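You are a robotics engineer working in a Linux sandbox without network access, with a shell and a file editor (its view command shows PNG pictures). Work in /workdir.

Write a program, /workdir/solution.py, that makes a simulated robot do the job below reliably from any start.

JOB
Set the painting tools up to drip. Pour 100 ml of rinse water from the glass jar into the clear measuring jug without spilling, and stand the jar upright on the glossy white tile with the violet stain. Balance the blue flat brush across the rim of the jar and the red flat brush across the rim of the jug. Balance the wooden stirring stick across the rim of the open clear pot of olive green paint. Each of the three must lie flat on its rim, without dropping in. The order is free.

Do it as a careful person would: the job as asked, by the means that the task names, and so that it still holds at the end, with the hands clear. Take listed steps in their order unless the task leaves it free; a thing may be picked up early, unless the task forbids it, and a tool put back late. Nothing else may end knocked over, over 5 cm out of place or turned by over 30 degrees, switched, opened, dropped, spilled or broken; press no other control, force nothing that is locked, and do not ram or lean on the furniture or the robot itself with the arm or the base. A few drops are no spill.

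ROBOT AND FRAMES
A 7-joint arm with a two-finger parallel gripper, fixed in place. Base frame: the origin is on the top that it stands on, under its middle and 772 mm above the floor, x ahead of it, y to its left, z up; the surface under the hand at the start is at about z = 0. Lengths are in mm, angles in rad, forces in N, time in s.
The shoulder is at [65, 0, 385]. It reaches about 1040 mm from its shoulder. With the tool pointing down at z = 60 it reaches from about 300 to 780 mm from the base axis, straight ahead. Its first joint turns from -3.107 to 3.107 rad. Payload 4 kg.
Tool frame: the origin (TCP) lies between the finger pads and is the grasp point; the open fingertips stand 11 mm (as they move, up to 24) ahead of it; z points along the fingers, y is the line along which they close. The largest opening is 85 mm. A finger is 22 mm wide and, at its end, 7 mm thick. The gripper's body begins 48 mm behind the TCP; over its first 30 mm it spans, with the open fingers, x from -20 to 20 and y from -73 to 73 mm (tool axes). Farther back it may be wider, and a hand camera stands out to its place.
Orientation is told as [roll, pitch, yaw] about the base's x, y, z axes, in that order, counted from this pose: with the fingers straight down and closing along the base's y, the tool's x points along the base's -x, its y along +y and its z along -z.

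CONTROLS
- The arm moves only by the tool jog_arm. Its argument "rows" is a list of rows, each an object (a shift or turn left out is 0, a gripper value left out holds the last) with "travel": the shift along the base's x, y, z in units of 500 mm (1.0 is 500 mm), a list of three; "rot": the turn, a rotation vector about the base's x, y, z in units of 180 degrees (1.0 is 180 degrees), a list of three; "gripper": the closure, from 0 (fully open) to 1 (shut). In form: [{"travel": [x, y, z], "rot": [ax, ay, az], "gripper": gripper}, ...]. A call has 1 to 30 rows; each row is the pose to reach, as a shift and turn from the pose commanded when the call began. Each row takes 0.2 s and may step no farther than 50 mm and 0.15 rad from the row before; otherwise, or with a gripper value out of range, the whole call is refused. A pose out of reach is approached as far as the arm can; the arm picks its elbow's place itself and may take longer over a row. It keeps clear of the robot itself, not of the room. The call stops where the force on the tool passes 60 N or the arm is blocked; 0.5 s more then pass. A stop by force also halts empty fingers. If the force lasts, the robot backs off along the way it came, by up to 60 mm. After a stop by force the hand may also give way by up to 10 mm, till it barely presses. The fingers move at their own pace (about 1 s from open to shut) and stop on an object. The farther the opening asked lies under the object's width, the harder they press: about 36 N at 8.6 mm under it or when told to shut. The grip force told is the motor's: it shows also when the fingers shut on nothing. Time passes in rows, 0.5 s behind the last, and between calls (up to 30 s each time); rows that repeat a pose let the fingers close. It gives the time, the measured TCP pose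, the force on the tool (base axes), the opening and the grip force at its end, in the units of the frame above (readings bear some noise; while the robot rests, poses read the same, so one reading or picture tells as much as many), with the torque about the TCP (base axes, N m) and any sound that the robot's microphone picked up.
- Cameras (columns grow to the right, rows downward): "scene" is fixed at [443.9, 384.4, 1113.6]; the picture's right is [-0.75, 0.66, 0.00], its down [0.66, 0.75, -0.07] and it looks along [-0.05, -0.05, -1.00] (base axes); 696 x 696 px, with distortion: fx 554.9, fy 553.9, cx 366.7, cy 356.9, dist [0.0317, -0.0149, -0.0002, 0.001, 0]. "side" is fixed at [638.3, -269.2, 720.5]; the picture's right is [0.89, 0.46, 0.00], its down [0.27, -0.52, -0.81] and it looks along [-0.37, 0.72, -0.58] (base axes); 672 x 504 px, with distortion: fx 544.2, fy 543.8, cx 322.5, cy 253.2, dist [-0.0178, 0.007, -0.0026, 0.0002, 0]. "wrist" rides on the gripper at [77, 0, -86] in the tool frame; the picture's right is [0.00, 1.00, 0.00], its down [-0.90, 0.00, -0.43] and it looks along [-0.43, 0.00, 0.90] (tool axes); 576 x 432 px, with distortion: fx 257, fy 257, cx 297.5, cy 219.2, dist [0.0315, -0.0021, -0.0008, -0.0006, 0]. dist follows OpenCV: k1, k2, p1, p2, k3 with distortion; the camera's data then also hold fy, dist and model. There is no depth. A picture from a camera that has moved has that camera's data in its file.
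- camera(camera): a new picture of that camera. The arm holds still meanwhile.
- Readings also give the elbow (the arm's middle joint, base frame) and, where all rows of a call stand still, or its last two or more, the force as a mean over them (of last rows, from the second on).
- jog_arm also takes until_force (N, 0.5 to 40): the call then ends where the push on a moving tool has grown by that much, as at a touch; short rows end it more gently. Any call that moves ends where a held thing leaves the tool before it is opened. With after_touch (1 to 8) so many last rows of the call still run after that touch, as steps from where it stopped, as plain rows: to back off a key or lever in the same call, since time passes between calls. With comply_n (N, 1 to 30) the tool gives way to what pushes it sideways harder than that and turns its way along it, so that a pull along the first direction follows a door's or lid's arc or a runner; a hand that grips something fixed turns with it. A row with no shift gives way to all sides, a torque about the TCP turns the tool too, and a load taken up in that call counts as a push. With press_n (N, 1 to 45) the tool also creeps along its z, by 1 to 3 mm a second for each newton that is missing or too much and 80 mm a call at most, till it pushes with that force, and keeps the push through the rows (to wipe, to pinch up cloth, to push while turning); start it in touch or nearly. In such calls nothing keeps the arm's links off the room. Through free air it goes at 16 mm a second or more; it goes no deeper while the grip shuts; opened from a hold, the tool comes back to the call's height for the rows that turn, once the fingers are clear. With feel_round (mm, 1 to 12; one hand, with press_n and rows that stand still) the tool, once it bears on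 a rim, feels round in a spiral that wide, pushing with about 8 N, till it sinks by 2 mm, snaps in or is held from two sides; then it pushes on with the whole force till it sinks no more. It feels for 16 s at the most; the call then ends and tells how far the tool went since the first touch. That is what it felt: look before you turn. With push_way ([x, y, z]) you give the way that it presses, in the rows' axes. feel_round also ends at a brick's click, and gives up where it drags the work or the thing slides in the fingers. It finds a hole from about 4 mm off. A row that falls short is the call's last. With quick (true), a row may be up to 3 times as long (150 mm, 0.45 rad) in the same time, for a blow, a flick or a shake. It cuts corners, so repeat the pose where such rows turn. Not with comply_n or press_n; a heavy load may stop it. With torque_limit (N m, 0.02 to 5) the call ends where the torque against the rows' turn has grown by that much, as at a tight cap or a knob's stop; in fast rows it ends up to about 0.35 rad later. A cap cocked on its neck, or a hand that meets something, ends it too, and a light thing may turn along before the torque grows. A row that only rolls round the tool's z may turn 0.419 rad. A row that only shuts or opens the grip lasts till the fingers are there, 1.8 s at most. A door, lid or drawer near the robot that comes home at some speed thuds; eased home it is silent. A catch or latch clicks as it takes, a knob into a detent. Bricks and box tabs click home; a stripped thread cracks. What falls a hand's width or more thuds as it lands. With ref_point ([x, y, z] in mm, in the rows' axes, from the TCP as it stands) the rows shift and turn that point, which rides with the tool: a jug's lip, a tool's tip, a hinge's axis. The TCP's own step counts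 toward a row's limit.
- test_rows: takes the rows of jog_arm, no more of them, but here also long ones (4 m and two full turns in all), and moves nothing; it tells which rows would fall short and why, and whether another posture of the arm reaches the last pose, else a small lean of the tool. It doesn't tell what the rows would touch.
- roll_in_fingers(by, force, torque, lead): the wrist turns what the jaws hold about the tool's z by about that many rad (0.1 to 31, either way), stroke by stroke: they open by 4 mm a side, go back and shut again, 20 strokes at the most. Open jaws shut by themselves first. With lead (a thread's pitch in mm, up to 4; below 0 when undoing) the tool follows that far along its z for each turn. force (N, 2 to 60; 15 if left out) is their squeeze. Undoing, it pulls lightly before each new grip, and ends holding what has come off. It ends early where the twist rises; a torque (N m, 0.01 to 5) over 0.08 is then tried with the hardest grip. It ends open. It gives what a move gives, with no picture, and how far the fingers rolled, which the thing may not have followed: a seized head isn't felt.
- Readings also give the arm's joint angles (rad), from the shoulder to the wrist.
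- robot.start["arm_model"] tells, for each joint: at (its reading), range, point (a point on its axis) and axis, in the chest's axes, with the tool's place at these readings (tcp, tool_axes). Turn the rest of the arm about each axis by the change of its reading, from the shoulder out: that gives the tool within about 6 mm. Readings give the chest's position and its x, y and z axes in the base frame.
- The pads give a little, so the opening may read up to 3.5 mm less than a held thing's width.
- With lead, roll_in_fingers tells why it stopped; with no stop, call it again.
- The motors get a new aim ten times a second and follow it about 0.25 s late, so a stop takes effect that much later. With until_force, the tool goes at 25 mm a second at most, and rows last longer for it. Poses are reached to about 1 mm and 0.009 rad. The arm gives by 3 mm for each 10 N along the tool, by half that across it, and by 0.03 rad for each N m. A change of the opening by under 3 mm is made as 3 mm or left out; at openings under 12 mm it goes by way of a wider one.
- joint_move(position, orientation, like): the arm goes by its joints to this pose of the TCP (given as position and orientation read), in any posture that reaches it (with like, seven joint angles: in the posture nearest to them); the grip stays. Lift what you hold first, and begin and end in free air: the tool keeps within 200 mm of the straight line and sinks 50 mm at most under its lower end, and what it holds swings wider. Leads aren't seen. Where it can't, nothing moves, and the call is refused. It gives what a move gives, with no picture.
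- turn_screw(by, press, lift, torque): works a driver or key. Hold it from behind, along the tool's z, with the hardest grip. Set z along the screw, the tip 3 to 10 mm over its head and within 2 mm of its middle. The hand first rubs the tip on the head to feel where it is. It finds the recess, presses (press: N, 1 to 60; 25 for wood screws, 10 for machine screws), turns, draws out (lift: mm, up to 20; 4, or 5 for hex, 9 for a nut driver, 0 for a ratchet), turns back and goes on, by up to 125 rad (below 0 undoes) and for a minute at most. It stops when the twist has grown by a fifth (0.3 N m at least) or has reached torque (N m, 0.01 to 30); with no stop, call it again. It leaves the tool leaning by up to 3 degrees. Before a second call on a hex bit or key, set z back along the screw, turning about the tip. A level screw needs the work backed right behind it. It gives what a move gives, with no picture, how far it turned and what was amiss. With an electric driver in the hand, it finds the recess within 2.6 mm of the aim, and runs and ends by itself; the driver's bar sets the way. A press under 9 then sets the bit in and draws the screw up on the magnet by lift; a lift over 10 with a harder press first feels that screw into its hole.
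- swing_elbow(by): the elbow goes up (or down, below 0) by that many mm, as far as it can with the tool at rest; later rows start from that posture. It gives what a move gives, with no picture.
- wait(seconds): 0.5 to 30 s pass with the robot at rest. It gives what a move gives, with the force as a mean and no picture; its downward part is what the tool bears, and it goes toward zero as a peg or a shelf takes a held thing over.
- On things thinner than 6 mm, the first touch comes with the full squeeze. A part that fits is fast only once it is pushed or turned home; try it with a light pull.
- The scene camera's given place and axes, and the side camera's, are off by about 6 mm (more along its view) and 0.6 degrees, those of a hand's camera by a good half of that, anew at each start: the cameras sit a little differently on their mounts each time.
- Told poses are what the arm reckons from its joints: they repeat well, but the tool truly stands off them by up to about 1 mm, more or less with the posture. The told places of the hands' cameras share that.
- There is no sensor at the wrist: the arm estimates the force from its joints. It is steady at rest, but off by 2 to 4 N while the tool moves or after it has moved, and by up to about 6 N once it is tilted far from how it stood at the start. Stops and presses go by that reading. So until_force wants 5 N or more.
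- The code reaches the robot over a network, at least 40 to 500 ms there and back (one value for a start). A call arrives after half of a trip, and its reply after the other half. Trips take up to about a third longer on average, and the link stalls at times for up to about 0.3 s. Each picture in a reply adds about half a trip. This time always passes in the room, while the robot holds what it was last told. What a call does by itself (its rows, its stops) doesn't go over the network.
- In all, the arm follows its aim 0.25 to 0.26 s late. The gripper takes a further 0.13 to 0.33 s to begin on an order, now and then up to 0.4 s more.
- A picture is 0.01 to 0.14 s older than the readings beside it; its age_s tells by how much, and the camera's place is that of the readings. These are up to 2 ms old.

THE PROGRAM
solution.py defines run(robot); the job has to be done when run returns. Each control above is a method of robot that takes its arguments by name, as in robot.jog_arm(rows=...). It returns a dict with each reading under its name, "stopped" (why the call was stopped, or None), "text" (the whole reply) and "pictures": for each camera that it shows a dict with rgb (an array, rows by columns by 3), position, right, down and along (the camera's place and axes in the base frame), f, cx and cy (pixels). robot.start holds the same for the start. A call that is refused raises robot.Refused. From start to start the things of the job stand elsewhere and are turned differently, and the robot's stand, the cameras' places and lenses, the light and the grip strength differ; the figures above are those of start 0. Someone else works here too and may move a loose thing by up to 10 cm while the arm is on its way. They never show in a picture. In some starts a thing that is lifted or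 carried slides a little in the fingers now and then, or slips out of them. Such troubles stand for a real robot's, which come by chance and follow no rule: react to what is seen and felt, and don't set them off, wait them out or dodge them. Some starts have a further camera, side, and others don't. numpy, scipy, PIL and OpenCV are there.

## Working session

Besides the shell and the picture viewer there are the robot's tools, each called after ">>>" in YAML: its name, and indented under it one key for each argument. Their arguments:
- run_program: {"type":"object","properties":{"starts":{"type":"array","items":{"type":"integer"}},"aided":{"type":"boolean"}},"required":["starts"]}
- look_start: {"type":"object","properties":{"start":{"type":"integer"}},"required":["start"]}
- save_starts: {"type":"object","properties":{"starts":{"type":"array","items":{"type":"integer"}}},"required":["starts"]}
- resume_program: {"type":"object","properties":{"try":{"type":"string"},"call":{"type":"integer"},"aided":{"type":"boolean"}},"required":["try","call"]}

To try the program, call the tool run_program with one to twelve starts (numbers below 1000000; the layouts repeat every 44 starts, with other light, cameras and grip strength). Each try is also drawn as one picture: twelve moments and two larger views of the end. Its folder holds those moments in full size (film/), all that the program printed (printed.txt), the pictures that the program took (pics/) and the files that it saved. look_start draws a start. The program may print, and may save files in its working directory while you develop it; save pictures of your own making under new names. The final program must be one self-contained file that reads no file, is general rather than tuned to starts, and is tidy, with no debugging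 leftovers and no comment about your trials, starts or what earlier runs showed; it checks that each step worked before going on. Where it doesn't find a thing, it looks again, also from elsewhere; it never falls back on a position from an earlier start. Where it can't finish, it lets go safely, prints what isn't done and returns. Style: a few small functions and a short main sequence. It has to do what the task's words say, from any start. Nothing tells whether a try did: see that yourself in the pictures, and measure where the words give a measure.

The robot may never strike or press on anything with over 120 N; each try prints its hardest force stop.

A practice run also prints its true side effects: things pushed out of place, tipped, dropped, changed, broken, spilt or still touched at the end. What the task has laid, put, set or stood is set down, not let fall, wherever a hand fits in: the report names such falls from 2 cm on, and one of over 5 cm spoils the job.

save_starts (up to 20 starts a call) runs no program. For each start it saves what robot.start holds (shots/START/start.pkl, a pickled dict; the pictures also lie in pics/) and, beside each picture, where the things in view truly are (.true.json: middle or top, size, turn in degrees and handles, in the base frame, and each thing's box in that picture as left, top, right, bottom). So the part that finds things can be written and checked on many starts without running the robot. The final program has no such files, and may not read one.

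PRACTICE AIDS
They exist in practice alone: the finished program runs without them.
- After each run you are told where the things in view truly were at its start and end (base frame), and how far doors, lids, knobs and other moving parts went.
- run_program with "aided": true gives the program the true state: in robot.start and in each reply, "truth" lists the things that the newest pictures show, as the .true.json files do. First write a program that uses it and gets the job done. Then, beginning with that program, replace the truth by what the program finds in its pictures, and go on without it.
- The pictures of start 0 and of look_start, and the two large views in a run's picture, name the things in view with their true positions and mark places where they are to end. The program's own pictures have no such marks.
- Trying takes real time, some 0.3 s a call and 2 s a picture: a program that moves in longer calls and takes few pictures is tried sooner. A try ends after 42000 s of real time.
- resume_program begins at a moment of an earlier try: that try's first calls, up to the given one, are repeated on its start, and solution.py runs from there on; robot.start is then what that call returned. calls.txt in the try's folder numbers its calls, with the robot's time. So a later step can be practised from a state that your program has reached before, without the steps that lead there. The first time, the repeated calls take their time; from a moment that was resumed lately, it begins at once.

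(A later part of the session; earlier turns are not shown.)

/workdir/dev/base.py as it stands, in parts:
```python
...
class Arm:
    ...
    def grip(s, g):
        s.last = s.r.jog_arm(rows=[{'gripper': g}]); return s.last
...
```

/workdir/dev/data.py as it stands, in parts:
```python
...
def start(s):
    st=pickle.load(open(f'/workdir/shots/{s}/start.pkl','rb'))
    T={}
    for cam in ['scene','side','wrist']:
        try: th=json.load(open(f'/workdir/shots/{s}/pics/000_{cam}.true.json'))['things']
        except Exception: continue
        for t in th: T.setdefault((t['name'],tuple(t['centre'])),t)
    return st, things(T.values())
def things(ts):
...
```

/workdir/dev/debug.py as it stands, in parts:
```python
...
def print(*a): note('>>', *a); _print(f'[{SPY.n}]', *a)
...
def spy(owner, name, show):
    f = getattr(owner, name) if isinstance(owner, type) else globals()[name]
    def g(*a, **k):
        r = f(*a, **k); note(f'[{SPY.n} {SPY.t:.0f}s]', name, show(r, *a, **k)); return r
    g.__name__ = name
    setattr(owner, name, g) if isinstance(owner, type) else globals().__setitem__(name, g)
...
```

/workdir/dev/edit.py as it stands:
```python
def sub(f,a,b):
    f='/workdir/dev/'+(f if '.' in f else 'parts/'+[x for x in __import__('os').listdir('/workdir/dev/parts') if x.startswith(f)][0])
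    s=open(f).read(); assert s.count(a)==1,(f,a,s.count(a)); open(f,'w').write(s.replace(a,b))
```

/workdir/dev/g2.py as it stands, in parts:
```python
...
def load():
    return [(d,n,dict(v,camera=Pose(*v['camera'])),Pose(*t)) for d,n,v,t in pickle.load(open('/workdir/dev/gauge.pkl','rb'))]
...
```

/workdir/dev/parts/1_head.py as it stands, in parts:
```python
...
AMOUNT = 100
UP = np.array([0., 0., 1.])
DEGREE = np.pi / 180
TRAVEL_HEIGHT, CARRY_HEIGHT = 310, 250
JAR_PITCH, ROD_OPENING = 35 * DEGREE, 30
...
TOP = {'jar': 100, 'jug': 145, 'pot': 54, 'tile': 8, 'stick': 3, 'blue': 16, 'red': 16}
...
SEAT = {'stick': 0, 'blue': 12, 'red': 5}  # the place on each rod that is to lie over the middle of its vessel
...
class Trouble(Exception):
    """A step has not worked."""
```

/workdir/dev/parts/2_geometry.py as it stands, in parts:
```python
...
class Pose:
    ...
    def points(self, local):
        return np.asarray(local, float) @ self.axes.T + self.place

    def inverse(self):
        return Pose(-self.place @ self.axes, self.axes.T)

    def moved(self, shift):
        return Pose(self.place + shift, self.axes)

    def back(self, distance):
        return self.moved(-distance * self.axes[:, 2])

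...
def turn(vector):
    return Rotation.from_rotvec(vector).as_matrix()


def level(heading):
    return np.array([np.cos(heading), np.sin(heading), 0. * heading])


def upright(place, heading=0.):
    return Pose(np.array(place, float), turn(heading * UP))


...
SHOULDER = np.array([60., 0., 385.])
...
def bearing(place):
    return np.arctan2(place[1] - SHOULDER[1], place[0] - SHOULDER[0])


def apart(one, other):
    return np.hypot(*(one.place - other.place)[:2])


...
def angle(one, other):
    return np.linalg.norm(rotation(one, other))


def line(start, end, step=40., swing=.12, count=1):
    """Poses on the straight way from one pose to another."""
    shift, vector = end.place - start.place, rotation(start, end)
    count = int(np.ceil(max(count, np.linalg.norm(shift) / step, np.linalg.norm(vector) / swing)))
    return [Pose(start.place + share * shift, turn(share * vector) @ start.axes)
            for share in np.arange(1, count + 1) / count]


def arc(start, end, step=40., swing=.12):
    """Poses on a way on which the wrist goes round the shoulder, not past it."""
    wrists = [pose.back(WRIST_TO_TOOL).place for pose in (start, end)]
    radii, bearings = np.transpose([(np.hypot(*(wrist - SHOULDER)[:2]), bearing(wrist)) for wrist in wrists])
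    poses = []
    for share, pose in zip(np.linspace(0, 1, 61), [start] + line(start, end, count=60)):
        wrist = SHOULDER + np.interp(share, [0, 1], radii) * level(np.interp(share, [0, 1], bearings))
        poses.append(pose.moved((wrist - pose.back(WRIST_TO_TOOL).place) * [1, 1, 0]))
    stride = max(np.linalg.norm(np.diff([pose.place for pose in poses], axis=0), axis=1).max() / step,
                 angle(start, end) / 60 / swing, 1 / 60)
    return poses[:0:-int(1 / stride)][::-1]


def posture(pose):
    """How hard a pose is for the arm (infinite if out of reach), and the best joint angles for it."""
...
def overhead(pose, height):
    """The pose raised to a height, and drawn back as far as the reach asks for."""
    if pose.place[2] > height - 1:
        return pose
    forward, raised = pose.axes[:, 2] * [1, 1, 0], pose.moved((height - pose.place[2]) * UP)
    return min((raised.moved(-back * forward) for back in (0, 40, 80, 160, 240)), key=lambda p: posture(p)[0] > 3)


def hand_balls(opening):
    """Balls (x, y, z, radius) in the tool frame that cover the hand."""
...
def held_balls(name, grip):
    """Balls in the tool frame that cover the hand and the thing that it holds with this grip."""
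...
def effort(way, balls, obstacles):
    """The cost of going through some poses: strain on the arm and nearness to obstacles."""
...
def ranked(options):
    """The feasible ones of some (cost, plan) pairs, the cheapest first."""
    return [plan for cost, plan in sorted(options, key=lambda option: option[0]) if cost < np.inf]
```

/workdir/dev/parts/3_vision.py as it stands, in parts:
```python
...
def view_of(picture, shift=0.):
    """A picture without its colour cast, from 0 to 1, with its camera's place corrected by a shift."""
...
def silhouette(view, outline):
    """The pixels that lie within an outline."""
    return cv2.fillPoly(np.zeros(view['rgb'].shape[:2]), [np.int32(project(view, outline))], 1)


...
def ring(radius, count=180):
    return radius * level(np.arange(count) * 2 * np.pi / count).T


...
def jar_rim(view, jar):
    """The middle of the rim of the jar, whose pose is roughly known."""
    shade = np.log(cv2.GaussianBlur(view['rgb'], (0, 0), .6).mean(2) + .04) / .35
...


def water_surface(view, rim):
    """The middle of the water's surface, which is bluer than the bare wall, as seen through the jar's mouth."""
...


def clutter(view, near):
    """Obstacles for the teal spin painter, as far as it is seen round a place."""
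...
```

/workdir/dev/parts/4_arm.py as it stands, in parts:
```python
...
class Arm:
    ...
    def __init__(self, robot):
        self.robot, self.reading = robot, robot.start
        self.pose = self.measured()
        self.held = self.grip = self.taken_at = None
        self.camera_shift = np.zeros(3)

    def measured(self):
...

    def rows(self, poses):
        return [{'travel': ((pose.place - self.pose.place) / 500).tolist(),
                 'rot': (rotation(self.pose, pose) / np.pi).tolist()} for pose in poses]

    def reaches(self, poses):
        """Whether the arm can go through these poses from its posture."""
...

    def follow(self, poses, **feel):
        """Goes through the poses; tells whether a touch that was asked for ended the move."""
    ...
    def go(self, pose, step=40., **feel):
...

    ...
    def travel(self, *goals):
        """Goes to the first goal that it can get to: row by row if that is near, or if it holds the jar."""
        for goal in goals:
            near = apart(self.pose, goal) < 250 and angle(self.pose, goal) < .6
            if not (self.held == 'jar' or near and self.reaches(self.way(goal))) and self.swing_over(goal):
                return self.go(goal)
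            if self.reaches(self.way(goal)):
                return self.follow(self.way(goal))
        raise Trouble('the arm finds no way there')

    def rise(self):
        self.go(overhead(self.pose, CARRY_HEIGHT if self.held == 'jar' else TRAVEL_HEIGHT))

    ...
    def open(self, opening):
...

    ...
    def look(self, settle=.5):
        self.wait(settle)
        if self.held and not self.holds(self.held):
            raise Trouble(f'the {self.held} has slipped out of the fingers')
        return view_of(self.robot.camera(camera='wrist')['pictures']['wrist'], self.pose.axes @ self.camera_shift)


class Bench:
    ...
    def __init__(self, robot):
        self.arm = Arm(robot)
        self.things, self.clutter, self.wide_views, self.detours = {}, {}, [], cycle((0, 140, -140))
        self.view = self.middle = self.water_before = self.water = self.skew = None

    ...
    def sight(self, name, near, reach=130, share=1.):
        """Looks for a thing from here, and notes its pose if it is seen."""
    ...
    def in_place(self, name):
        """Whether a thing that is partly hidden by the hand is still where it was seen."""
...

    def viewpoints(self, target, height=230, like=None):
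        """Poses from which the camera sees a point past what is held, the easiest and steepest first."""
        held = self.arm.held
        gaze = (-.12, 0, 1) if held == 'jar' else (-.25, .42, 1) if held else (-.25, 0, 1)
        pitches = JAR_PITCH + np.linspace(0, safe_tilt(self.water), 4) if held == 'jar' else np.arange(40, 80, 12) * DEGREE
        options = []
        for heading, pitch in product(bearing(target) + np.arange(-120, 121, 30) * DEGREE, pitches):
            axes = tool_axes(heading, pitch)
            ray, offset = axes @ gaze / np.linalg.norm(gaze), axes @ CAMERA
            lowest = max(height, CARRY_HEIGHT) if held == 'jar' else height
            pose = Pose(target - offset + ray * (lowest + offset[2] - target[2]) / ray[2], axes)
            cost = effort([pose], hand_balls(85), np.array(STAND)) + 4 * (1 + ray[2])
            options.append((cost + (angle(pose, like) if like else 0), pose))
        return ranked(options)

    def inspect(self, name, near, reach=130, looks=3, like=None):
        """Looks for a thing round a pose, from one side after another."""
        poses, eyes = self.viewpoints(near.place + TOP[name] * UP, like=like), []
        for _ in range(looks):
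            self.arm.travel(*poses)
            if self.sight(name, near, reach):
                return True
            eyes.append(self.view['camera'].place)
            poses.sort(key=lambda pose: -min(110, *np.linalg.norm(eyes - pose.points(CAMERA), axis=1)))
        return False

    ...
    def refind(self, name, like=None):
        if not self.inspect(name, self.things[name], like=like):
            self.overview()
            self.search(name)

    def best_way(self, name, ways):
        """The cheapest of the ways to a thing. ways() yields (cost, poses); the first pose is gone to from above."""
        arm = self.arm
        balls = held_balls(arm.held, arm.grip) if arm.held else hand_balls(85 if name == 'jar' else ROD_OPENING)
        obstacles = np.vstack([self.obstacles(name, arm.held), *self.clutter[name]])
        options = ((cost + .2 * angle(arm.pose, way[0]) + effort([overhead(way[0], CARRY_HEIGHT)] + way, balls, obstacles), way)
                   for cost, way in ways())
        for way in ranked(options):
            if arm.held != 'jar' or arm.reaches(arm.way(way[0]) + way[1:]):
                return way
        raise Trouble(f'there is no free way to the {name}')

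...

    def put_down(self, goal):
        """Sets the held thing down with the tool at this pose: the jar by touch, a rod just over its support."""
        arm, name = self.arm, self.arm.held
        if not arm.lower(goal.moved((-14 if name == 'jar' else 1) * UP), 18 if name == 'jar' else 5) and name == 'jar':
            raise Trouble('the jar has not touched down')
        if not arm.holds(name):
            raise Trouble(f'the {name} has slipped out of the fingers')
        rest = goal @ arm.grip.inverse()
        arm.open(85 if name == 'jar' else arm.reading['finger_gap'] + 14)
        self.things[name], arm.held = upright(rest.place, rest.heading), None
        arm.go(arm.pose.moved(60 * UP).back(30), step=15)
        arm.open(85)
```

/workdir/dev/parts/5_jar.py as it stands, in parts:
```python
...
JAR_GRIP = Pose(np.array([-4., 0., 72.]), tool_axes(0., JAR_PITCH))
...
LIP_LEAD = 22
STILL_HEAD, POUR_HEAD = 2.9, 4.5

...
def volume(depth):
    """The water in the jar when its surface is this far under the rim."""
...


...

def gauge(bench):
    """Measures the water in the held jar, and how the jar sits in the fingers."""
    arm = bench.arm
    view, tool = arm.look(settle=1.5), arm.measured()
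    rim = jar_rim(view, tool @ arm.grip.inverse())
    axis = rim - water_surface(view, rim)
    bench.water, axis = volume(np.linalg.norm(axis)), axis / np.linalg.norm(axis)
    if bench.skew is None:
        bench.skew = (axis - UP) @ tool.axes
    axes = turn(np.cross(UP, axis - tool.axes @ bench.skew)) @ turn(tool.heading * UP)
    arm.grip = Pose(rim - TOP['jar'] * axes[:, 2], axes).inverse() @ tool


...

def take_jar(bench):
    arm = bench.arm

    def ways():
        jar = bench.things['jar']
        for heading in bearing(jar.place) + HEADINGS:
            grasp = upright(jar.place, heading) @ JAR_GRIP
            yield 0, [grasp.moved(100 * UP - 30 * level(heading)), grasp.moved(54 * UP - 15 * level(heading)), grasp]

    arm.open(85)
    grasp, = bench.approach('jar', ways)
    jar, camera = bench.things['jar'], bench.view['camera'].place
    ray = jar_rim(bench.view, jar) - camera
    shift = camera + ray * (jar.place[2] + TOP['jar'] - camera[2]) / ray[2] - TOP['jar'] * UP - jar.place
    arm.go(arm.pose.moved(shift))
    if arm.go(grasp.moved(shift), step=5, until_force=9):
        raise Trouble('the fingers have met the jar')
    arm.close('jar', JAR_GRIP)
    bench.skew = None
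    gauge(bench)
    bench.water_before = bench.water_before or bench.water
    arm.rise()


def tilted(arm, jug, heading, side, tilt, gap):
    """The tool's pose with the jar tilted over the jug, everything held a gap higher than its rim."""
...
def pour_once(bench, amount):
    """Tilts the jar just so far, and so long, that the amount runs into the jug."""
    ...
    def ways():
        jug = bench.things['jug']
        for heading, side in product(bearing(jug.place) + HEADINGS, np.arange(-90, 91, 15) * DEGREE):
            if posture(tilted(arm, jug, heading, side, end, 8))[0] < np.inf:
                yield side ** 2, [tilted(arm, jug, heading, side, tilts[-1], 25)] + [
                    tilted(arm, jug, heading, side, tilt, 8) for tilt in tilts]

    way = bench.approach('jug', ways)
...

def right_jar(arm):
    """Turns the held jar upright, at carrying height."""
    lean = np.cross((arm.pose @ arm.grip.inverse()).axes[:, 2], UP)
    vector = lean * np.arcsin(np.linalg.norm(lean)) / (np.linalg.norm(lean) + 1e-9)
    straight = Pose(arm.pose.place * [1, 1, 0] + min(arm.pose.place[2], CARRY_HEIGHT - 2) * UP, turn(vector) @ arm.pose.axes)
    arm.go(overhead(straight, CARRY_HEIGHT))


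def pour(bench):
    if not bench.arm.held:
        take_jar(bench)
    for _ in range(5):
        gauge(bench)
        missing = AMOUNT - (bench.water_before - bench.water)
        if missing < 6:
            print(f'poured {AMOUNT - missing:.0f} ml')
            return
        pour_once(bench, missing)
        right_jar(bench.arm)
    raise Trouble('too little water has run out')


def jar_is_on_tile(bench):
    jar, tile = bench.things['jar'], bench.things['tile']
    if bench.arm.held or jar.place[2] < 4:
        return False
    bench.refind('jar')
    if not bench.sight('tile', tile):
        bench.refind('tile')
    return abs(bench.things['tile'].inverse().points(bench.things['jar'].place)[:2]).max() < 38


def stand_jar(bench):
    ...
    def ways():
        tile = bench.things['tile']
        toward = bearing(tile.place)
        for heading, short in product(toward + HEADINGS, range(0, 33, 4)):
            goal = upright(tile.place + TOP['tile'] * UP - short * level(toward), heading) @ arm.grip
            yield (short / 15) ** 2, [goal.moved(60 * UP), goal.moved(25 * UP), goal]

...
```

```bash
cd /workdir/dev; cat parts/6_rods.py parts/7_main.py; cat debug.py; cat build.sh; cat edit.py
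```

```text
# ---------------------------------------------------------------- the brushes and the stick

def rod_grips(name):
    """Yields (cost, the tool's pose in the rod's frame), with the fingertips on the surface under it."""
    places, leans = ((0, 15, -15, 30, -30), (0,)) if name == 'stick' else ((15, 0, -15), (0, 10, -10, 20, -20))
    for pitch, heading, lean, along in product((90, 75, 60, 50, 42, 35), (0, np.pi), leans, places):
        axes = turn(lean * DEGREE * level(0.)) @ tool_axes(heading, pitch * DEGREE)
        fingertip = axes @ [-11 * (pitch < 90), 0, 23.5]
        cost = ((90 - pitch) / (30 if name == 'stick' else 50)) ** 2 + abs(lean) / 12 + ((along - places[0]) / 25) ** 2
        yield cost, Pose(along * level(0.) - fingertip, axes)


def ways_to_lay(bench, name, vessel, grip):
    """Yields (cost, poses) for each direction in which the rod can lie across the vessel, best clear of a spout."""
    stand = bench.things[vessel]
    for heading in np.arange(0, 360, 15) * DEGREE:
        goal = upright(stand.place + TOP[vessel] * UP - SEAT[name] * level(heading), heading) @ grip
        on_spout = vessel == 'jug' and abs(np.sin(heading - stand.heading)) < .55
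        yield 1. * on_spout, [goal.moved(60 * UP), goal.moved(25 * UP), goal]


def take_rod(bench, name, vessel):
    arm = bench.arm

    def laying(grip):
        balls, obstacles = held_balls(name, grip), bench.obstacles(name, vessel)
        return min(cost + effort(way[-1:], balls, obstacles) for cost, way in ways_to_lay(bench, name, vessel, grip))

    grips = [(cost + laying(grip), grip) for cost, grip in rod_grips(name)]

    def ways():
        for cost, grip in grips:
            grasp = bench.things[name] @ grip
            yield cost, [grasp.moved(30 * UP).back(70), grasp.moved(30 * UP), grasp]

    arm.open(ROD_OPENING)
    grasp, = bench.approach(name, ways)
    if not arm.lower(grasp.moved(-14 * UP), 20):
        raise Trouble('the fingers have not met the bench')
    arm.go(arm.pose.moved((0 if name == 'stick' else 1) * UP))
    arm.close(name, bench.things[name].inverse() @ arm.pose)
    arm.go(arm.pose.moved(70 * UP), step=15)


def lies_across(bench, name, vessel):
    rod = bench.things[name]
    if bench.arm.held or rod.place[2] < TOP[vessel] - 10:
        return False
    if bench.inspect(name, rod, reach=20) and bench.sight(vessel, bench.things[vessel], share=.6):
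        offset = bench.things[name].inverse().points(bench.things[vessel].place)
        if np.hypot(offset[0] - SEAT[name], offset[1]) < 18:
            return True
    bench.overview()
    bench.search(name)
    return False


def balance(bench, name, vessel):
    arm = bench.arm
    if lies_across(bench, name, vessel):
        return
    if not arm.held:
        take_rod(bench, name, vessel)
    bench.put_down(bench.approach(vessel, lambda: ways_to_lay(bench, name, vessel, arm.grip))[-1])
    if not lies_across(bench, name, vessel):
        raise Trouble(f'the {name} does not lie across the {vessel}')


# ---------------------------------------------------------------- the job

def survey(bench):
    bench.arm.open(85)
    bench.overview()
    bench.search('jar')
    calibrate(bench)
    for name in ('jug', 'pot', 'stick', 'red', 'blue', 'tile'):
        bench.search(name)


def recover(bench):
    """Notes whether the held thing is lost, and brings the hand up."""
    arm = bench.arm
    arm.wait(.5)
    if arm.held and not arm.holds(arm.held):
        arm.held = None
    if arm.held == 'jar':
        right_jar(arm)
    elif not arm.held:
        arm.open(max(arm.reading['finger_gap'], ROD_OPENING) if arm.reading['finger_gap'] < 60 else 85)
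    arm.rise()


def put_back(bench):
    if bench.arm.held:
        bench.arm.travel(bench.arm.taken_at.moved(30 * UP))
        bench.put_down(bench.arm.taken_at)


def attempt(bench, step, *names):
    """Tries a step up to three times; tells whether it has worked."""
    failures = Trouble, bench.arm.robot.Refused
    for _ in range(3):
        try:
            step(bench, *names)
            return True
        except failures as trouble:
            print(f'{step.__name__}: {trouble}')
            with suppress(*failures):
                recover(bench)
    return False


def run(robot):
    bench = Bench(robot)
    if not attempt(bench, survey):
        print('not done: nothing of the job, since the things are not all found')
        return
    undone = [] if attempt(bench, pour) else ['100 ml in the jug']
    steps = {'the jar on the tile': (stand_jar,),
             'the blue brush across the jar': (balance, 'blue', 'jar'),
             'the stick across the pot': (balance, 'stick', 'pot'),
             'the red brush across the jug': (balance, 'red', 'jug')}
    # The second pass finds each step done, unless a later one has disturbed it.
    for goal, step in [*steps.items()] * 2:
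        if goal not in undone and not attempt(bench, *step):
            undone.append(goal)
            attempt(bench, put_back)
    attempt(bench, recover)
    print('not done: ' + ', '.join(undone) if undone else 'done')


# ======== development only
import pickle, time, traceback
np.set_printoptions(precision=1, suppress=True)
LOG = []
TRACE = []
_print = print
def note(*a): TRACE.append(' '.join(str(x) for x in a)); open('trace.txt', 'a').write(TRACE[-1] + '\n')
def print(*a): note('>>', *a); _print(f'[{SPY.n}]', *a)
class Spy:
    def __init__(s, robot): s._r = robot; s.start = robot.start; s.Refused = robot.Refused; s.n = 0; s.t = 0
    def __getattr__(s, k):
        f = getattr(s._r, k)
        def call(**kw):
            s.n += 1
            try: r = f(**kw)
            except s.Refused as e: note('   REFUSED', k, e); raise
            s.t = r.get('time', s.t)
            if k == 'camera': LOG.append(dict(kind='pic', n=s.n, cam=kw['camera'], pic=r['pictures'][kw['camera']], truth=r.get('truth')))
            elif k == 'test_rows':
                if 'fall short' in r['text']: note('   short:', r['text'][:200])
            else:
                LOG.append(dict(kind=k, n=s.n, kw=kw, r={a: b for a, b in r.items() if a not in ('pictures',)}))
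                if r['stopped'] or 'out of reach' in r['text']: note(f'   [{s.n}] {k} stopped', str(r['stopped'])[:45], r['position'], r['contact_force'])
            return r
        return call
def spy(owner, name, show):
    f = getattr(owner, name) if isinstance(owner, type) else globals()[name]
    def g(*a, **k):
        r = f(*a, **k); note(f'[{SPY.n} {SPY.t:.0f}s]', name, show(r, *a, **k)); return r
    g.__name__ = name
    setattr(owner, name, g) if isinstance(owner, type) else globals().__setitem__(name, g)
def pp(p): return None if p is None else f'{p.place} h{np.degrees(p.heading):.0f}'
def tp(p): return f'{p.place} az{np.degrees(np.arctan2(*(p.axes[:, 2] + .01 * p.axes[:, 0])[1::-1])):.0f} pitch{np.degrees(np.arcsin(-p.axes[2, 2].clip(-1, 1))):.0f} roll{np.degrees(np.arcsin(p.axes[2, 1])):.0f}'
def _find(r, name, view, near, reach, share=1.):
    sc, p = next(sightings(name, view, r or next(sightings(name, view, near, reach))[1], 12, swing=6, swing_step=1))
    if name != 'stain': LOG.append(dict(kind='find', name=name, near=(near.place, near.heading), reach=reach, share=share, cam=view['camera'].place, got=r and (r.place, r.heading), score=sc))
    return f'{name} {sc:.2f} share {share} {"" if r else "NONE"} {pp(p)} off {apart(p, near):.0f}'
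spy(None, 'find', _find)
spy(None, 'calibrate', lambda r, b: b.arm.camera_shift)
spy(None, 'gauge', lambda r, b: f'water {b.water:.1f} grip {tp(b.arm.grip)} exact pitch {np.degrees(np.arcsin(-b.arm.grip.axes[2, 2])):.2f} roll {np.degrees(np.arcsin(b.arm.grip.axes[2, 1])):.2f} skew {np.degrees(b.skew)}')
spy(None, 'has_slid', lambda r, b: r)
spy(Bench, 'approach', lambda r, b, name, ways: f'{name} -> {tp(r[-1])} q{np.array(b.arm.reading["joint angles"])}')
spy(Arm, 'close', lambda r, a, name, grip: f'{name} gap {a.reading["finger_gap"]} grip {tp(grip)} q{np.array(a.reading["joint angles"])}')
spy(Arm, 'lower', lambda r, a, goal, e: f'touch {r} at {a.pose.place[2] - goal.place[2]:.1f} over goal, F {a.reading["contact_force"]}')
_run = run
def run(robot):
    global SPY
    SPY = Spy(robot); t0 = time.time()
    LOG.append(dict(kind='start', truth=robot.start.get('truth')))
    try: (globals().get('trial') or _run)(SPY)
    except Exception: print(traceback.format_exc())
    finally:
        print(f'real {time.time() - t0:.0f} s, cpu {time.process_time():.0f} s'); pickle.dump(LOG, open('log.pkl', 'wb'))
def _tilted(r, bench, amount):
    return f'amount {amount:.1f} water {bench.water:.1f} end {np.degrees(tilt_for(bench.water - amount, np.interp(amount, [0, 50], [STILL_HEAD, POUR_HEAD]))):.1f}'
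spy(None, 'pour_once', _tilted)
#!/bin/sh
# build.sh [extra files...]: the parts, then the development files named
cd /workdir; cat dev/parts/*.py "$@" > solution.py; python -m pyflakes solution.py 2>/dev/null; python -c "import solution" && wc -l solution.py
def sub(f,a,b):
    f='/workdir/dev/'+(f if '.' in f else 'parts/'+[x for x in __import__('os').listdir('/workdir/dev/parts') if x.startswith(f)][0])
    s=open(f).read(); assert s.count(a)==1,(f,a,s.count(a)); open(f,'w').write(s.replace(a,b))
```

```bash
cd /workdir/dev; cat trial_elbow.py trial_spill.py trial_dry.py; echo ------; cat torque.py t_load.py; echo -----; cat t_red2.py t_plan.py; ls; ls ..
```

```text
def trial(robot):
    arm = Arm(robot)
    def show(tag):
        r = arm.reading; w = arm.measured().back(WRIST_TO_TOOL).place - SHOULDER; e = np.array(r['elbow']) - SHOULDER
        a = w / np.linalg.norm(w); s = level(bearing(w + SHOULDER) + np.pi / 2); u = np.cross(a, s)
        print(tag, r['position'], np.round(r['joint angles'], 2).tolist(), r['elbow'], 'swivel %.0f' % np.degrees(np.arctan2(e @ s, e @ u)), r['time'], r['stopped'], r['text'][:0])
    def P(r, z, b=.7, pitch=35, h=0): return Pose(SHOULDER * [1, 1, 0] + r * level(b) + z * UP, tool_axes(b + h, pitch * DEGREE))
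    arm.travel(P(800, 260)); show('stage')
    for by in (-120,):
        arm.reading = robot.swing_elbow(by=by); show(f'swing {by}'); print(arm.reading['text'][:300])
    arm.go(P(880, 230)); show('880')
    arm.go(P(954, 200)); show('954')
    arm.go(P(800, 260)); show('back')
    arm.reading = robot.swing_elbow(by=-100); show('swing -100'); print(arm.reading['text'][:300])
    arm.go(P(954, 200)); show('954')
    arm.go(P(800, 260)); show('back')
    arm.go(P(600, 260)); show('600')
    arm.reading = robot.swing_elbow(by=400); show('swing 400'); print(arm.reading['text'][:300])
    arm.go(P(800, 260)); show('back')
    arm.reading = robot.swing_elbow(by=-200); show('swing -200'); print(arm.reading['text'][:300])
    arm.go(P(954, 200)); show('954')
def trial(robot):
    if abs(robot.start['position'][0] - 59.4) > .5 or abs(robot.start['position'][1] - 455.7) > .5: return _run(robot)
    bench = Bench(robot); arm = bench.arm
    arm.open(85); bench.overview(); bench.search('jar'); calibrate(bench); bench.search('jug'); bench.search('pot')
    take_jar(bench); gauge(bench)
    spot = upright([480, 250, 0]); heading = bearing(spot.place)
    for amount in (100,):
        start = tilt_for(bench.water, STILL_HEAD) - 10 * DEGREE; end = tilt_for(bench.water - amount, POUR_HEAD)
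        tilts = [*np.arange(end, start, -2.5 * DEGREE)[::-1], *[end] * 3, *end - np.arange(1, 6) * 7 * DEGREE]
        way = [tilted(arm, spot, heading, 0., t, 8) for t in tilts]
        arm.travel(way[-1]); arm.follow(line(way[-1], way[0], 20, .07)); arm.wait(1); arm.follow(way[1:])
        right_jar(arm); gauge(bench); gauge(bench)
    arm.travel(arm.taken_at.moved(30 * UP)); arm.lower(arm.taken_at.moved(-14 * UP), 18); gauge(bench); gauge(bench); arm.open(85)
def trial(robot):
    bench = Bench(robot)
    if not attempt(bench, survey): return
    for step in [(balance, 'blue', 'jar'), (balance, 'stick', 'pot'), (balance, 'red', 'jug')]:
        attempt(bench, *step) or attempt(bench, put_back)
    attempt(bench, recover)
------
import sys; sys.path.insert(0,'/workdir/dev')
from logs import *
from scipy.spatial.transform import Rotation as R
M=pickle.load(open('/workdir/shots/0/start.pkl','rb'))['arm_model']
def fk(q):
    pts=np.array(M['point']+[M['tcp']],float); ax=np.array(M['axis'],float)
    for i in range(7):
        r=R.from_rotvec(ax[i]*(q[i]-M['at'][i])).as_matrix()
        pts[i+1:]=(pts[i+1:]-pts[i])@r.T+pts[i]; ax[i+1:]=ax[i+1:]@r.T
    return pts,ax
def torque(q,load):
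    p,ax=fk(q); sh,el,wr,tcp=p[1],p[3],p[5],p[7]
    u=lambda a,b,d:a+(b-a)/np.linalg.norm(b-a)*d
    ms=[(1.1636,u(sh,el,99.6)),(1.1636,u(sh,el,328.3)),(.93,u(el,wr,75.5)),(.678,u(el,wr,272.3)),(.678,u(wr,tcp,45.5)),(.5,u(wr,tcp,135.7)),(1.05,u(wr,tcp,215)),(load,tcp)]
    return sum(np.cross((x-sh)/1000,[0,0,-9.81*m])@ax[1] for m,x in ms)
if __name__=='__main__':
  rows=[]
  for d in sorted(glob.glob('/workdir/runs/01[23]_start*')):
    L=log(d); cmd=None
    prev=None
    for e in L:
        if e['kind'] not in('jog_arm','joint_move','wait'): continue
        r=e['r']; pos=np.array(r['position'])
        if e['kind']=='joint_move': cmd=np.array(e['kw']['position'])
        elif e['kind']=='jog_arm' and cmd is not None: cmd=cmd+500*np.array(e['kw']['rows'][-1].get('travel',[0,0,0]))
        if cmd is None: cmd=pos
        held=73<r['finger_gap']<83
        if not (r['stopped'] and 'asked' in r['stopped']):
            rows.append((torque(r['joint angles'],.4*held),held,pos[2]-cmd[2],d[-11:],e['n'],e['kind'],np.hypot(pos[0]-60,pos[1]),pos[2],bool(r['stopped']),r['contact_force'][2]))
        if r['stopped'] or 'out of reach' in r['text']: cmd=pos
  rows.sort(key=lambda r:-r[0])
  for r in rows[:130]: print('%.1f held %d dz %.1f %s %d %s r %.0f z %.0f stop %d Fz %.1f'%r)
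import sys; sys.path.insert(0,'/workdir/dev')
from logs import *
from S import *
def T(pose,sw,load=.4):
    reach=pose.back(WRIST_TO_TOOL).place-SHOULDER; span=np.linalg.norm(reach)
    if span>733: return np.nan,span,0
    ahead,side=reach/span,level(bearing(reach+SHOULDER)+np.pi/2)
    along=(UPPER_ARM**2-FOREARM**2+span**2)/(2*span)
    e=along*ahead+np.sqrt(UPPER_ARM**2-along**2)*(np.cos(sw)*np.cross(ahead,side)+np.sin(sw)*side)
    m=(1.981*e+1.989*reach+(1.049+load)*(pose.place-SHOULDER))*.00981
    return m[:2]@e[:2]/np.linalg.norm(e[:2]),span,e[2]+385
if __name__=='__main__':
  for r in (920,958):
    for z in (80,110,140):
      for p in (35,25,20,15,10,0):
        pose=Pose(np.array([60+r-4,0,z]),tool_axes(0,p*DEGREE))
        print(r,z,p,'span %.0f'%T(pose,0)[1],' '.join('%.1f(%.0f)'%T(pose,s*DEGREE)[::2] for s in (0,30,60,90,120,180)))
-----
from logs import *
from S import *
p,h,C=pickle.load(open('red20.pkl','rb')); st,T=start(20)
class B(Bench):
    def __init__(s): pass
b=B(); b.things={k:upright([*p_,0],y) for k,(p_,y) in T.items()}
b.things['red']=upright(p,h); b.things['jug'].place[:2]+=25*level(.14)[:2]
b.things['jar']=upright([281,119,8]); b.things['blue']=upright([281,119,108],1.); b.things['stick']=upright([541,40,54],.8)
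O=np.vstack([b.obstacles('red'),C])
for cost,grip in rod_grips('red'):
    if abs(grip.place[0]-15)>14: continue
    lay=min(c+effort(w[-1:],held_balls('red',grip),b.obstacles('red','jug')) for c,w in ways_to_lay(b,'red','jug',grip))
    if lay==np.inf: continue
    g=b.things['red']@grip; way=[g.moved(30*UP).back(70),g.moved(30*UP),g]; way=[overhead(way[0],250)]+way
    print(grip.place,'pitch %.0f roll %.0f dir %+.0f'%(np.degrees(np.arcsin(-grip.axes[2,2])),np.degrees(np.arcsin(grip.axes[2,1])),np.sign(grip.axes[0,2])),'lay %.1f'%lay,'strain',np.array([posture(x)[0] for x in way]),'gap %.0f'%clearance(g,hand_balls(30),O))
import sys,time; sys.path.insert(0,'dev')
for f in ['1_head','2_geometry']: exec(open(f'dev/parts/{f}.py').read())
from data import start
def obst(T,*skip):
    return np.array(STAND+[(*p.points([a,0,0])[:2],*p.points([b,0,0])[:2],r,p.place[2]+TOP[n]) for n,p in T.items() if n not in skip for a,b,r in BULK[n]],float)
def pour_pose(jug,grip,heading,side,tilt,gap,balls):
    way=level(heading+side); axes=turn(tilt*np.cross(UP,way))@turn(heading*UP)
    lip=axes@(35*level(side)+100*UP)
    pose=Pose(jug.place+22*way-lip,axes)@grip
    low=(pose.points(balls[:,:3])[:,2]-balls[:,3]).min()
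    return pose.moved((145+gap-low)*UP)
for s in range(44):
    st,T=start(s); T={k:upright([*p,0],y) for k,(p,y) in T.items()}; out=[]
    for pitch in (35,40,45):
        grip=Pose(np.array([-4.,0,72]),tool_axes(0,pitch*DEGREE)); balls=held_balls('jar',grip); O=obst(T,'jar')
        def m(o): c,p=min(o,key=lambda x:x[0]); return f'{c:4.1f}{str(p):10s}'
        def g(a):
            p=upright(T['jar'].place,bearing(T['jar'].place)+a*DEGREE)@grip
            return effort([overhead(p.back(100),310),p.back(100),p,overhead(p,250)],balls,O)
        def pour(a,side):
            return effort([pour_pose(T['jug'],grip,bearing(T['jug'].place)+a*DEGREE,side*DEGREE,t*DEGREE,gap,balls) for t,gap in((35,25),(55,8),(75,8))],balls,obst(T,'jar','jug'))+(side/60)**2
        def tile(a,short):
            b=bearing(T['tile'].place); p=upright(T['tile'].place+8*UP-short*level(b),b+a*DEGREE)@grip
            return effort([overhead(p.moved(30*UP),250),p.moved(30*UP),p,p.back(90)],balls,obst(T,'jar','tile'))+(short/15)**2
        A=range(-120,121,15)
        out.append(m((g(a),a) for a in A)[:9]+m((pour(a,sd),(a,sd)) for a in A for sd in(0,30,-30,45,-45,60,-60,75,-75,90,-90))+m((tile(a,sh),(a,sh)) for a in A for sh in(0,8,16,24,32)))
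    print(f'{s:2d}',' | '.join(out),flush=True)
base.py
build.sh
calls.py
cam.py
crops.py
data.py
debug.py
edit.py
fdata.py
g2.py
g3.py
gauge.pkl
gauges.py
kin_test.py
logs.py
mont.py
parts
polar.py
red20.pkl
ring.py
showfinds.py
summ.py
t_find.py
t_flow.py
t_flow2.py
t_gauge.py
t_jar.py
t_jt.py
t_jug.py
t_load.py
t_plan.py
t_red.py
t_red2.py
t_rim.py
t_scene.py
t_unwrap.py
torque.py
trial_dry.py
trial_elbow.py
trial_spill.py
vis.py
waters.pkl
dev
pics
runs
shots
solution.py
start0
view
```

```bash
cd /workdir/dev; cat logs.py; cat > t_far.py <<'E'
from logs import *
from S import *
for s in range(44):
    st,T=start(s); o=[]
    for n in ('jar','jug','tile'):
        p=np.array([*T[n][0],0.]); o.append('%s r %4.0f b %4.0f'%(n,np.hypot(*(p-SHOULDER)[:2]),np.degrees(bearing(p))))
    print(s,*o,sep=' | ')
E
python t_far.py; cat ../runs/014*/printed.txt | cut -c1-220 | head -20
```

```text
import sys, pickle, glob, numpy as np, cv2
sys.path[:0]=['/workdir','/workdir/dev']
import importlib, types
S=types.ModuleType('S'); sys.modules['S']=S
exec(compile(''.join(open(f).read() for f in sorted(glob.glob('/workdir/dev/parts/*.py'))),'parts','exec'),S.__dict__)
from data import things, start
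np.set_printoptions(precision=1,suppress=True,linewidth=160)
def log(run):
    d=glob.glob(f'/workdir/runs/{int(run):03d}_start*')[0] if str(run).isdigit() else run
    return pickle.load(open(d+'/log.pkl','rb'))
def finds(L):
    """(find entry, view, truth list)"""
    pic=None
    for e in L:
        if e['kind']=='pic': pic=e
        if e['kind']=='find':
            v=S.view_of(pic['pic']); v['camera']=S.Pose(e['cam'],v['camera'].axes)
            yield e,v,pic['truth']
def bgr(v): return (v['rgb'][...,::-1]*255).astype(np.uint8).copy()
0 | jar r  492 b   44 | jug r  336 b   41 | tile r  827 b   44
1 | jar r  584 b   54 | jug r  936 b   58 | tile r  288 b   83
2 | jar r  653 b   44 | jug r  434 b   45 | tile r  802 b   45
3 | jar r  568 b   45 | jug r  408 b   44 | tile r  725 b   42
4 | jar r  541 b   36 | jug r  309 b   27 | tile r  738 b   45
5 | jar r  605 b   40 | jug r  325 b   47 | tile r  810 b   45
6 | jar r  463 b   42 | jug r  243 b   49 | tile r  914 b   43
7 | jar r  699 b   59 | jug r  869 b   51 | tile r  334 b   75
8 | jar r  503 b   69 | jug r  856 b   50 | tile r  317 b   73
9 | jar r  591 b   46 | jug r  390 b   41 | tile r  778 b   43
10 | jar r  722 b   47 | jug r  224 b   43 | tile r  907 b   44
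11 | jar r  550 b   33 | jug r  383 b   32 | tile r  818 b   40
12 | jar r  692 b   43 | jug r  347 b   47 | tile r  939 b   48
13 | jar r  578 b   41 | jug r  258 b   42 | tile r  969 b   50
14 | jar r  587 b   41 | jug r  394 b   43 | tile r  942 b   43
15 | jar r  612 b   39 | jug r  271 b   50 | tile r  803 b   44
16 | jar r  629 b   41 | jug r  245 b   21 | tile r  780 b   38
17 | jar r  523 b   39 | jug r  265 b   41 | tile r  835 b   42
18 | jar r  695 b   43 | jug r  220 b   43 | tile r  873 b   49
19 | jar r  609 b   38 | jug r  248 b   23 | tile r  856 b   43
20 | jar r  643 b   18 | jug r  931 b    8 | tile r  251 b   28
21 | jar r  562 b   38 | jug r  260 b   26 | tile r  909 b   44
22 | jar r  723 b   40 | jug r  471 b   38 | tile r  991 b   40
23 | jar r  590 b  -58 | jug r  250 b  -86 | tile r  849 b  -58
24 | jar r  543 b   37 | jug r  276 b   29 | tile r  951 b   44
25 | jar r  590 b   35 | jug r  328 b   34 | tile r  815 b   44
26 | jar r  570 b  -65 | jug r  237 b  -78 | tile r  813 b  -57
27 | jar r  598 b   45 | jug r  267 b   41 | tile r  959 b   46
28 | jar r  540 b   46 | jug r  331 b   48 | tile r  896 b   47
29 | jar r  784 b   42 | jug r  287 b   29 | tile r  954 b   42
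30 | jar r  545 b   44 | jug r  305 b   47 | tile r  763 b   43
31 | jar r  512 b   38 | jug r  322 b   40 | tile r  981 b   45
32 | jar r  488 b   36 | jug r  266 b   40 | tile r  931 b   44
33 | jar r  586 b   43 | jug r  443 b   43 | tile r  832 b   45
34 | jar r  599 b   35 | jug r  327 b   46 | tile r  977 b   40
35 | jar r  403 b  -70 | jug r  945 b  -79 | tile r  242 b  -47
36 | jar r  561 b   40 | jug r  316 b   40 | tile r  992 b   49
37 | jar r  615 b   37 | jug r  360 b   35 | tile r  871 b   41
38 | jar r  572 b   34 | jug r  273 b   46 | tile r  769 b   41
39 | jar r  681 b   41 | jug r  319 b   55 | tile r  956 b   49
40 | jar r  585 b   55 | jug r  360 b   45 | tile r  763 b   48
41 | jar r  524 b   42 | jug r  235 b   29 | tile r  789 b   39
42 | jar r  567 b   43 | jug r  390 b   40 | tile r  894 b   42
43 | jar r  513 b   -8 | jug r  309 b   -4 | tile r  742 b    1
[2] stage [671.6, 515.3, 259.7] [0.66, 0.87, -0.07, 1.47, -0.2, -0.16, 0.23] [318.0, 193.0, 655.9] swivel -4 9.3 None 
[3] swing -120 [671.2, 515.3, 259.8] [0.17, 1.2, -1.14, 1.45, -0.98, -0.72, 1.74] [447.0, 57.0, 540.7] swivel -59 13.5 None 
[3] time: 13.5
position: [671.2, 515.3, 259.8]
orientation: [0.0, 0.956, -2.442]
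contact_force: [-0.3, 2.5, 1.6]
torque: [-0.38, 0.14, -0.46]
finger_gap: 85.3
finger_force: 0.0
joint angles: [0.169, 1.204, -1.14, 1.449, -0.983, -0.716, 1.742]
elbow: [447.0, 57.0, 540.7]
chest position: [-0.2, 0.1, 384.8
[4] 880 [733.6, 566.1, 230.0] [0.31, 1.32, -1.08, 1.09, -1.14, -0.59, 2.0] [450.2, 113.9, 493.9] swivel -60 15.5 None 
[5] 954 [790.1, 614.6, 200.5] [0.48, 1.48, -1.09, 0.59, -1.5, -0.52, 2.49] [434.0, 187.0, 429.0] swivel -64 17.0 None 
[6] back [672.2, 515.6, 260.7] [0.18, 1.17, -1.08, 1.45, -1.0, -0.67, 1.71] [441.0, 63.1, 552.9] swivel -56 19.6 None 
[7] swing -100 [672.1, 515.6, 259.6] [0.12, 1.42, -1.48, 1.44, -0.88, -0.96, 1.98] [473.8, 39.0, 453.1] swivel -82 21.2 None 
[7] time: 21.2
position: [672.1, 515.6, 259.6]
orientation: [0.0, 0.956, -2.442]
contact_force: [0.8, 3.1, 0.8]
```

View /workdir/start0/pics/000_scene.png

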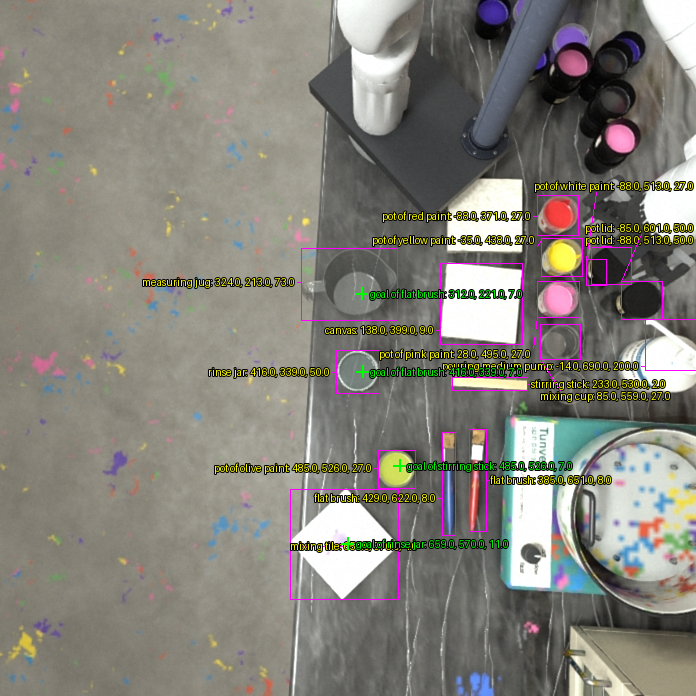

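```bash
cd /workdir/dev; cp -r parts /tmp/parts_bak_0; cat > /tmp/e1.py <<'E'
import sys; sys.path.insert(0,'/workdir/dev')
from edit import sub
sub('2','''    """The pose raised to a height, and drawn back as far as the reach asks for."""''','''    """The pose raised to a height, and shifted back or forth as far as the reach asks for."""''')
sub('2','''    return min((raised.moved(-back * forward) for back in (0, 40, 80, 160, 240)), key=lambda p: posture(p)[0] > 3)
''','''    options = (raised.moved(shift * forward) for shift in (0, -40, 40, -80, 80, -160, 160, -240))
    return next((option for option in options if posture(option)[0] < 3), raised)


def overload(pose):
    """The cost of holding the jar so far out that the shoulder nears its limit."""
    return max(radius(pose.back(180).place) - 720, 0) / 10
''')
sub('2','''def apart(one, other):''','''def radius(place):
    return np.hypot(*(place - SHOULDER)[:2])


def apart(one, other):''')
sub('2','''(np.hypot(*(wrist - SHOULDER)[:2]), bearing(wrist))''','''(radius(wrist), bearing(wrist))''')

sub('4','''        self.held = self.grip = self.taken_at = None
''','''        self.held = self.grip = self.taken_at = self.elbow_low_at = None
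''')
sub('4','''        for goal in goals:
            near =''','''        if self.elbow_low_at:
            self.follow(self.way(self.elbow_low_at))
            self.reading, self.elbow_low_at = self.robot.swing_elbow(by=400), None
        for goal in goals:
            near =''')
sub('4','''    def rise(self):''','''    def hold_upright(self, target):
        """Carries the jar, upright, to a roomy place on the line to a target."""
        place = SHOULDER + np.clip(radius(target) - 120, 620, 780) * level(bearing(target))
        jar = upright([*place[:2], CARRY_HEIGHT - JAR_GRIP.place[2]], bearing(target))
        self.travel(jar @ self.grip)

    def spare_shoulder(self, target):
        """Lowers the elbow, until the next travel, if the jar is to go far out."""
        if self.held == 'jar' and radius(target) > 860:
            self.hold_upright(target)
            self.reading, self.elbow_low_at = self.robot.swing_elbow(by=470 - self.reading['elbow'][2]), self.pose

    def rise(self):''')
sub('4','''        return view_of(self.robot.camera(camera='wrist')['pictures']['wrist'], self.pose.axes @ self.camera_shift)
''','''        view = view_of(self.robot.camera(camera='wrist')['pictures']['wrist'], self.pose.axes @ self.camera_shift)
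        if self.held == 'jar':
            view['hidden'] = silhouette(view, self.load().points(ring(42) + TOP['jar'] * UP))
        return view
''')
sub('4','''    def rows(self, poses):''','''    def load(self):
        """The pose of the held thing."""
        return self.measured() @ self.grip.inverse()

    def rows(self, poses):''')
sub('4',"self.water = self.skew = None","self.water = None")
sub('4',"gaze = (-.12, 0, 1) if","gaze = (-.02, 0, 1) if")
sub('4','''            options.append((cost + (angle(pose, like) if like else 0), pose))''','''            options.append((cost + (angle(pose, like) if like else 0) + overload(pose) * (held == 'jar'), pose))''')
sub('4','''    def inspect(self, name, near, reach=130, looks=3, like=None):''','''    def inspect(self, name, near, reach=130, share=1., looks=3, like=None):''')
sub('4','''            if self.sight(name, near, reach):''','''            if self.sight(name, near, reach, share):''')
sub('4','''        if not self.inspect(name, self.things[name], like=like):''','''        if not self.inspect(name, self.things[name], share=1 if name in SEAT else .6, like=like):''')
s=open('/workdir/dev/parts/4_arm.py').read()
a=s.index('    def best_way('); b=s.index('    def put_down(')
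s=s[:a]+'''    def free_ways(self, name, ways):
        """Ranks the ways to a thing. ways() yields (cost, poses); the first pose is gone to from above."""
        arm = self.arm
        balls = held_balls(arm.held, arm.grip) if arm.held else hand_balls(85 if name == 'jar' else ROD_OPENING)
        obstacles = np.vstack([self.obstacles(name, arm.held), *self.clutter[name]])
        return ranked((effort([overhead(way[0], CARRY_HEIGHT)] + way, balls, obstacles)
                       + cost + .2 * angle(arm.pose, way[0]), way) for cost, way in ways())

    def enter(self, name, ways):
        """Looks at a thing from above, and goes to the start of the best way to it; gives that way."""
        arm, planned = self.arm, self.free_ways(name, ways)
        self.refind(name, like=planned[0][0] if planned else None)
        arm.spare_shoulder(self.things[name].place)
        for way in self.free_ways(name, ways):
            if arm.held != 'jar':
                arm.travel(way[0])
                return way
            if arm.reaches(arm.way(way[0]) + way[1:]):
                arm.follow(arm.way(way[0]))
                return way
        raise Trouble(f'there is no free way to the {name}')

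    def approach(self, name, ways):
        """Goes along a way to its second pose, sees that the thing has not moved, and gives the rest of the way."""
        for again in range(5):
            before, way = self.things[name], self.enter(name, ways)
            self.arm.follow(line(way[0], way[1], 20, .07))
            if self.in_place(name) or again and apart(before, self.things[name]) < 5:
                return way[2:]
            self.arm.follow(line(way[1], way[0], 20, .07))
        raise Trouble(f'the {name} does not stay in its place')

'''+s[b:]
s=s.replace("18 if name == 'jar' else 5) and","22 if name == 'jar' else 12) and")
open('/workdir/dev/parts/4_arm.py','w').write(s)

s=open('/workdir/dev/parts/5_jar.py').read()
a=s.index('def gauge('); b=s.index('def take_jar(')
s=s[:a]+'''def gauge(bench, target):
    """Measures the water in the held jar, and how the jar sits in the fingers."""
    arm = bench.arm
    for _ in range(4):
        arm.hold_upright(target)
        view, jar = arm.look(settle=1.5), arm.load()
        rim = jar_rim(view, jar)
        axis = rim - water_surface(view, rim)
        lean = np.cross(jar.axes[:, 2], axis / np.linalg.norm(axis))
        slid = np.linalg.norm(lean) > 1.5 * DEGREE
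        axes = turn(lean * slid) @ jar.axes
        arm.grip = Pose(rim - TOP['jar'] * axes[:, 2], axes).inverse() @ arm.measured()
        bench.water = volume(np.linalg.norm(axis))
        if not slid:
            return
    raise Trouble('the jar does not sit still in the fingers')


def has_slid(bench):
    jar = bench.arm.load()
    return np.linalg.norm(jar_rim(bench.view, jar) - jar.points(TOP['jar'] * UP)) > 3


'''+s[b:]
s=s.replace('''    bench.skew = None
    gauge(bench)
    bench.water_before = bench.water_before or bench.water
    arm.rise()
''','''    arm.go(arm.pose.moved(40 * UP), step=10)
''')
s=s.replace('''np.interp(amount, [0, 50], [STILL_HEAD, POUR_HEAD]))''','''np.interp(amount, (0, 30, 100), POUR_HEADS))''').replace('*[end] * 3','*[end] * 9')
s=s.replace('STILL_HEAD, POUR_HEAD = 2.9, 4.5','STILL_HEAD, POUR_HEADS = 2.9, (3.2, 4., 4.4)  # how far the water stands over the lip')
s=s.replace('''            if posture(tilted(arm, jug, heading, side, end, 8))[0] < np.inf:
                yield side ** 2, [tilted(arm, jug, heading, side, tilts[-1], 25)] + [
                    tilted(arm, jug, heading, side, tilt, 8) for tilt in tilts]
''','''            if posture(tilted(arm, jug, heading, side, end, 12))[0] < np.inf:
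                way = [tilted(arm, jug, heading, side, tilt, 12) for tilt in tilts]
                yield side ** 2 + max(map(overload, way)), [way[-1].moved(15 * UP)] + way
''')
a=s.index('def right_jar('); b=s.index('def jar_is_on_tile(')
s=s[:a]+'''def pour(bench):
    if not bench.arm.held:
        take_jar(bench)
    for _ in range(5):
        gauge(bench, bench.things['jug'].place)
        bench.water_before = bench.water_before or bench.water
        missing = AMOUNT - (bench.water_before - bench.water)
        if missing < 5:
            print(f'poured {AMOUNT - missing:.0f} ml')
            return
        pour_once(bench, missing)
    raise Trouble('too little water has run out')


'''+s[b:]
s=s.replace("if not bench.sight('tile', tile):","if not bench.sight('tile', tile, share=.6):")
s=s.replace("yield (short / 15) ** 2, [goal.moved(60 * UP), goal.moved(25 * UP), goal]","yield (short / 15) ** 2 + overload(goal), [goal.moved(40 * UP), goal]")
s=s.replace('''        take_jar(bench)
    bench.put_down(bench.approach('tile', ways)[-1])
''','''        take_jar(bench)
        gauge(bench, bench.things['tile'].place)
    bench.put_down(bench.enter('tile', ways)[-1])
''')
open('/workdir/dev/parts/5_jar.py','w').write(s)

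sub('6',"[grasp.moved(30 * UP).back(70), grasp.moved(30 * UP), grasp]","[overhead(grasp, grasp.place[2] + 95), grasp.moved(30 * UP), grasp]")
sub('6',"reach=20) and","reach=40) and")
sub('6',"offset[1]) < 18:","offset[1]) < 25:")
sub('7','''    if arm.held == 'jar':
        right_jar(arm)
    elif not arm.held:''','''    if arm.held == 'jar':
        return arm.hold_upright(arm.pose.place)
    if not arm.held:''')
sub('debug.py',''' skew {np.degrees(b.skew)}')''',"')")
sub('debug.py',"spy(None, 'gauge', lambda r, b:","spy(None, 'gauge', lambda r, b, t:")
sub('debug.py',"np.interp(amount, [0, 50], [STILL_HEAD, POUR_HEAD])","np.interp(amount, (0, 30, 100), POUR_HEADS)")
sub('debug.py',"spy(Bench, 'approach',","spy(Bench, 'enter',")
E
python /tmp/e1.py; grep -n "radius" parts/*.py | cut -c1-150; ./build.sh dev/debug.py
```

```text
parts/2_geometry.py:62:def radius(place):
parts/2_geometry.py:89:    radii, bearings = np.transpose([(radius(wrist), bearing(wrist)) for wrist in wrists])
parts/2_geometry.py:141:    return max(radius(pose.back(180).place) - 720, 0) / 10
parts/2_geometry.py:145:    """Balls (x, y, z, radius) in the tool frame that cover the hand."""
parts/2_geometry.py:165:    """The least gap between the balls and obstacles, which are upright slabs (x0, y0, x1, y1, radius, top)."""
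parts/3_vision.py:71:def disc(radius):
parts/3_vision.py:72:    return lambda x, y: np.hypot(x, y) - radius
parts/3_vision.py:136:def ring(radius, count=180):
parts/3_vision.py:137:    return radius * level(np.arange(count) * 2 * np.pi / count).T
parts/3_vision.py:142:    Steps holds a (radius, rating of the shade's fall from inside to outside) for each edge."""
parts/3_vision.py:145:    def shades(middles, radius):
parts/3_vision.py:146:        pixels = project(view, middles[..., None, :] + ring(radius) @ guess.axes.T)
parts/3_vision.py:150:        falls = [rating(shades(middles, radius - half) - shades(middles, radius + half)) for radius, rating in steps]
parts/4_arm.py:93:        place = SHOULDER + np.clip(radius(target) - 120, 620, 780) * level(bearing(target))
parts/4_arm.py:99:        if self.held == 'jar' and radius(target) > 860:
parts/4_arm.py:150:            (*pose.points([start, 0, 0])[:2], *pose.points([end, 0, 0])[:2], radius, pose.place[2] + TOP[name])
parts/4_arm.py:151:            for name, pose in self.things.items() if name not in but for start, end, radius in BULK[name]], float)
1018 solution.py
```

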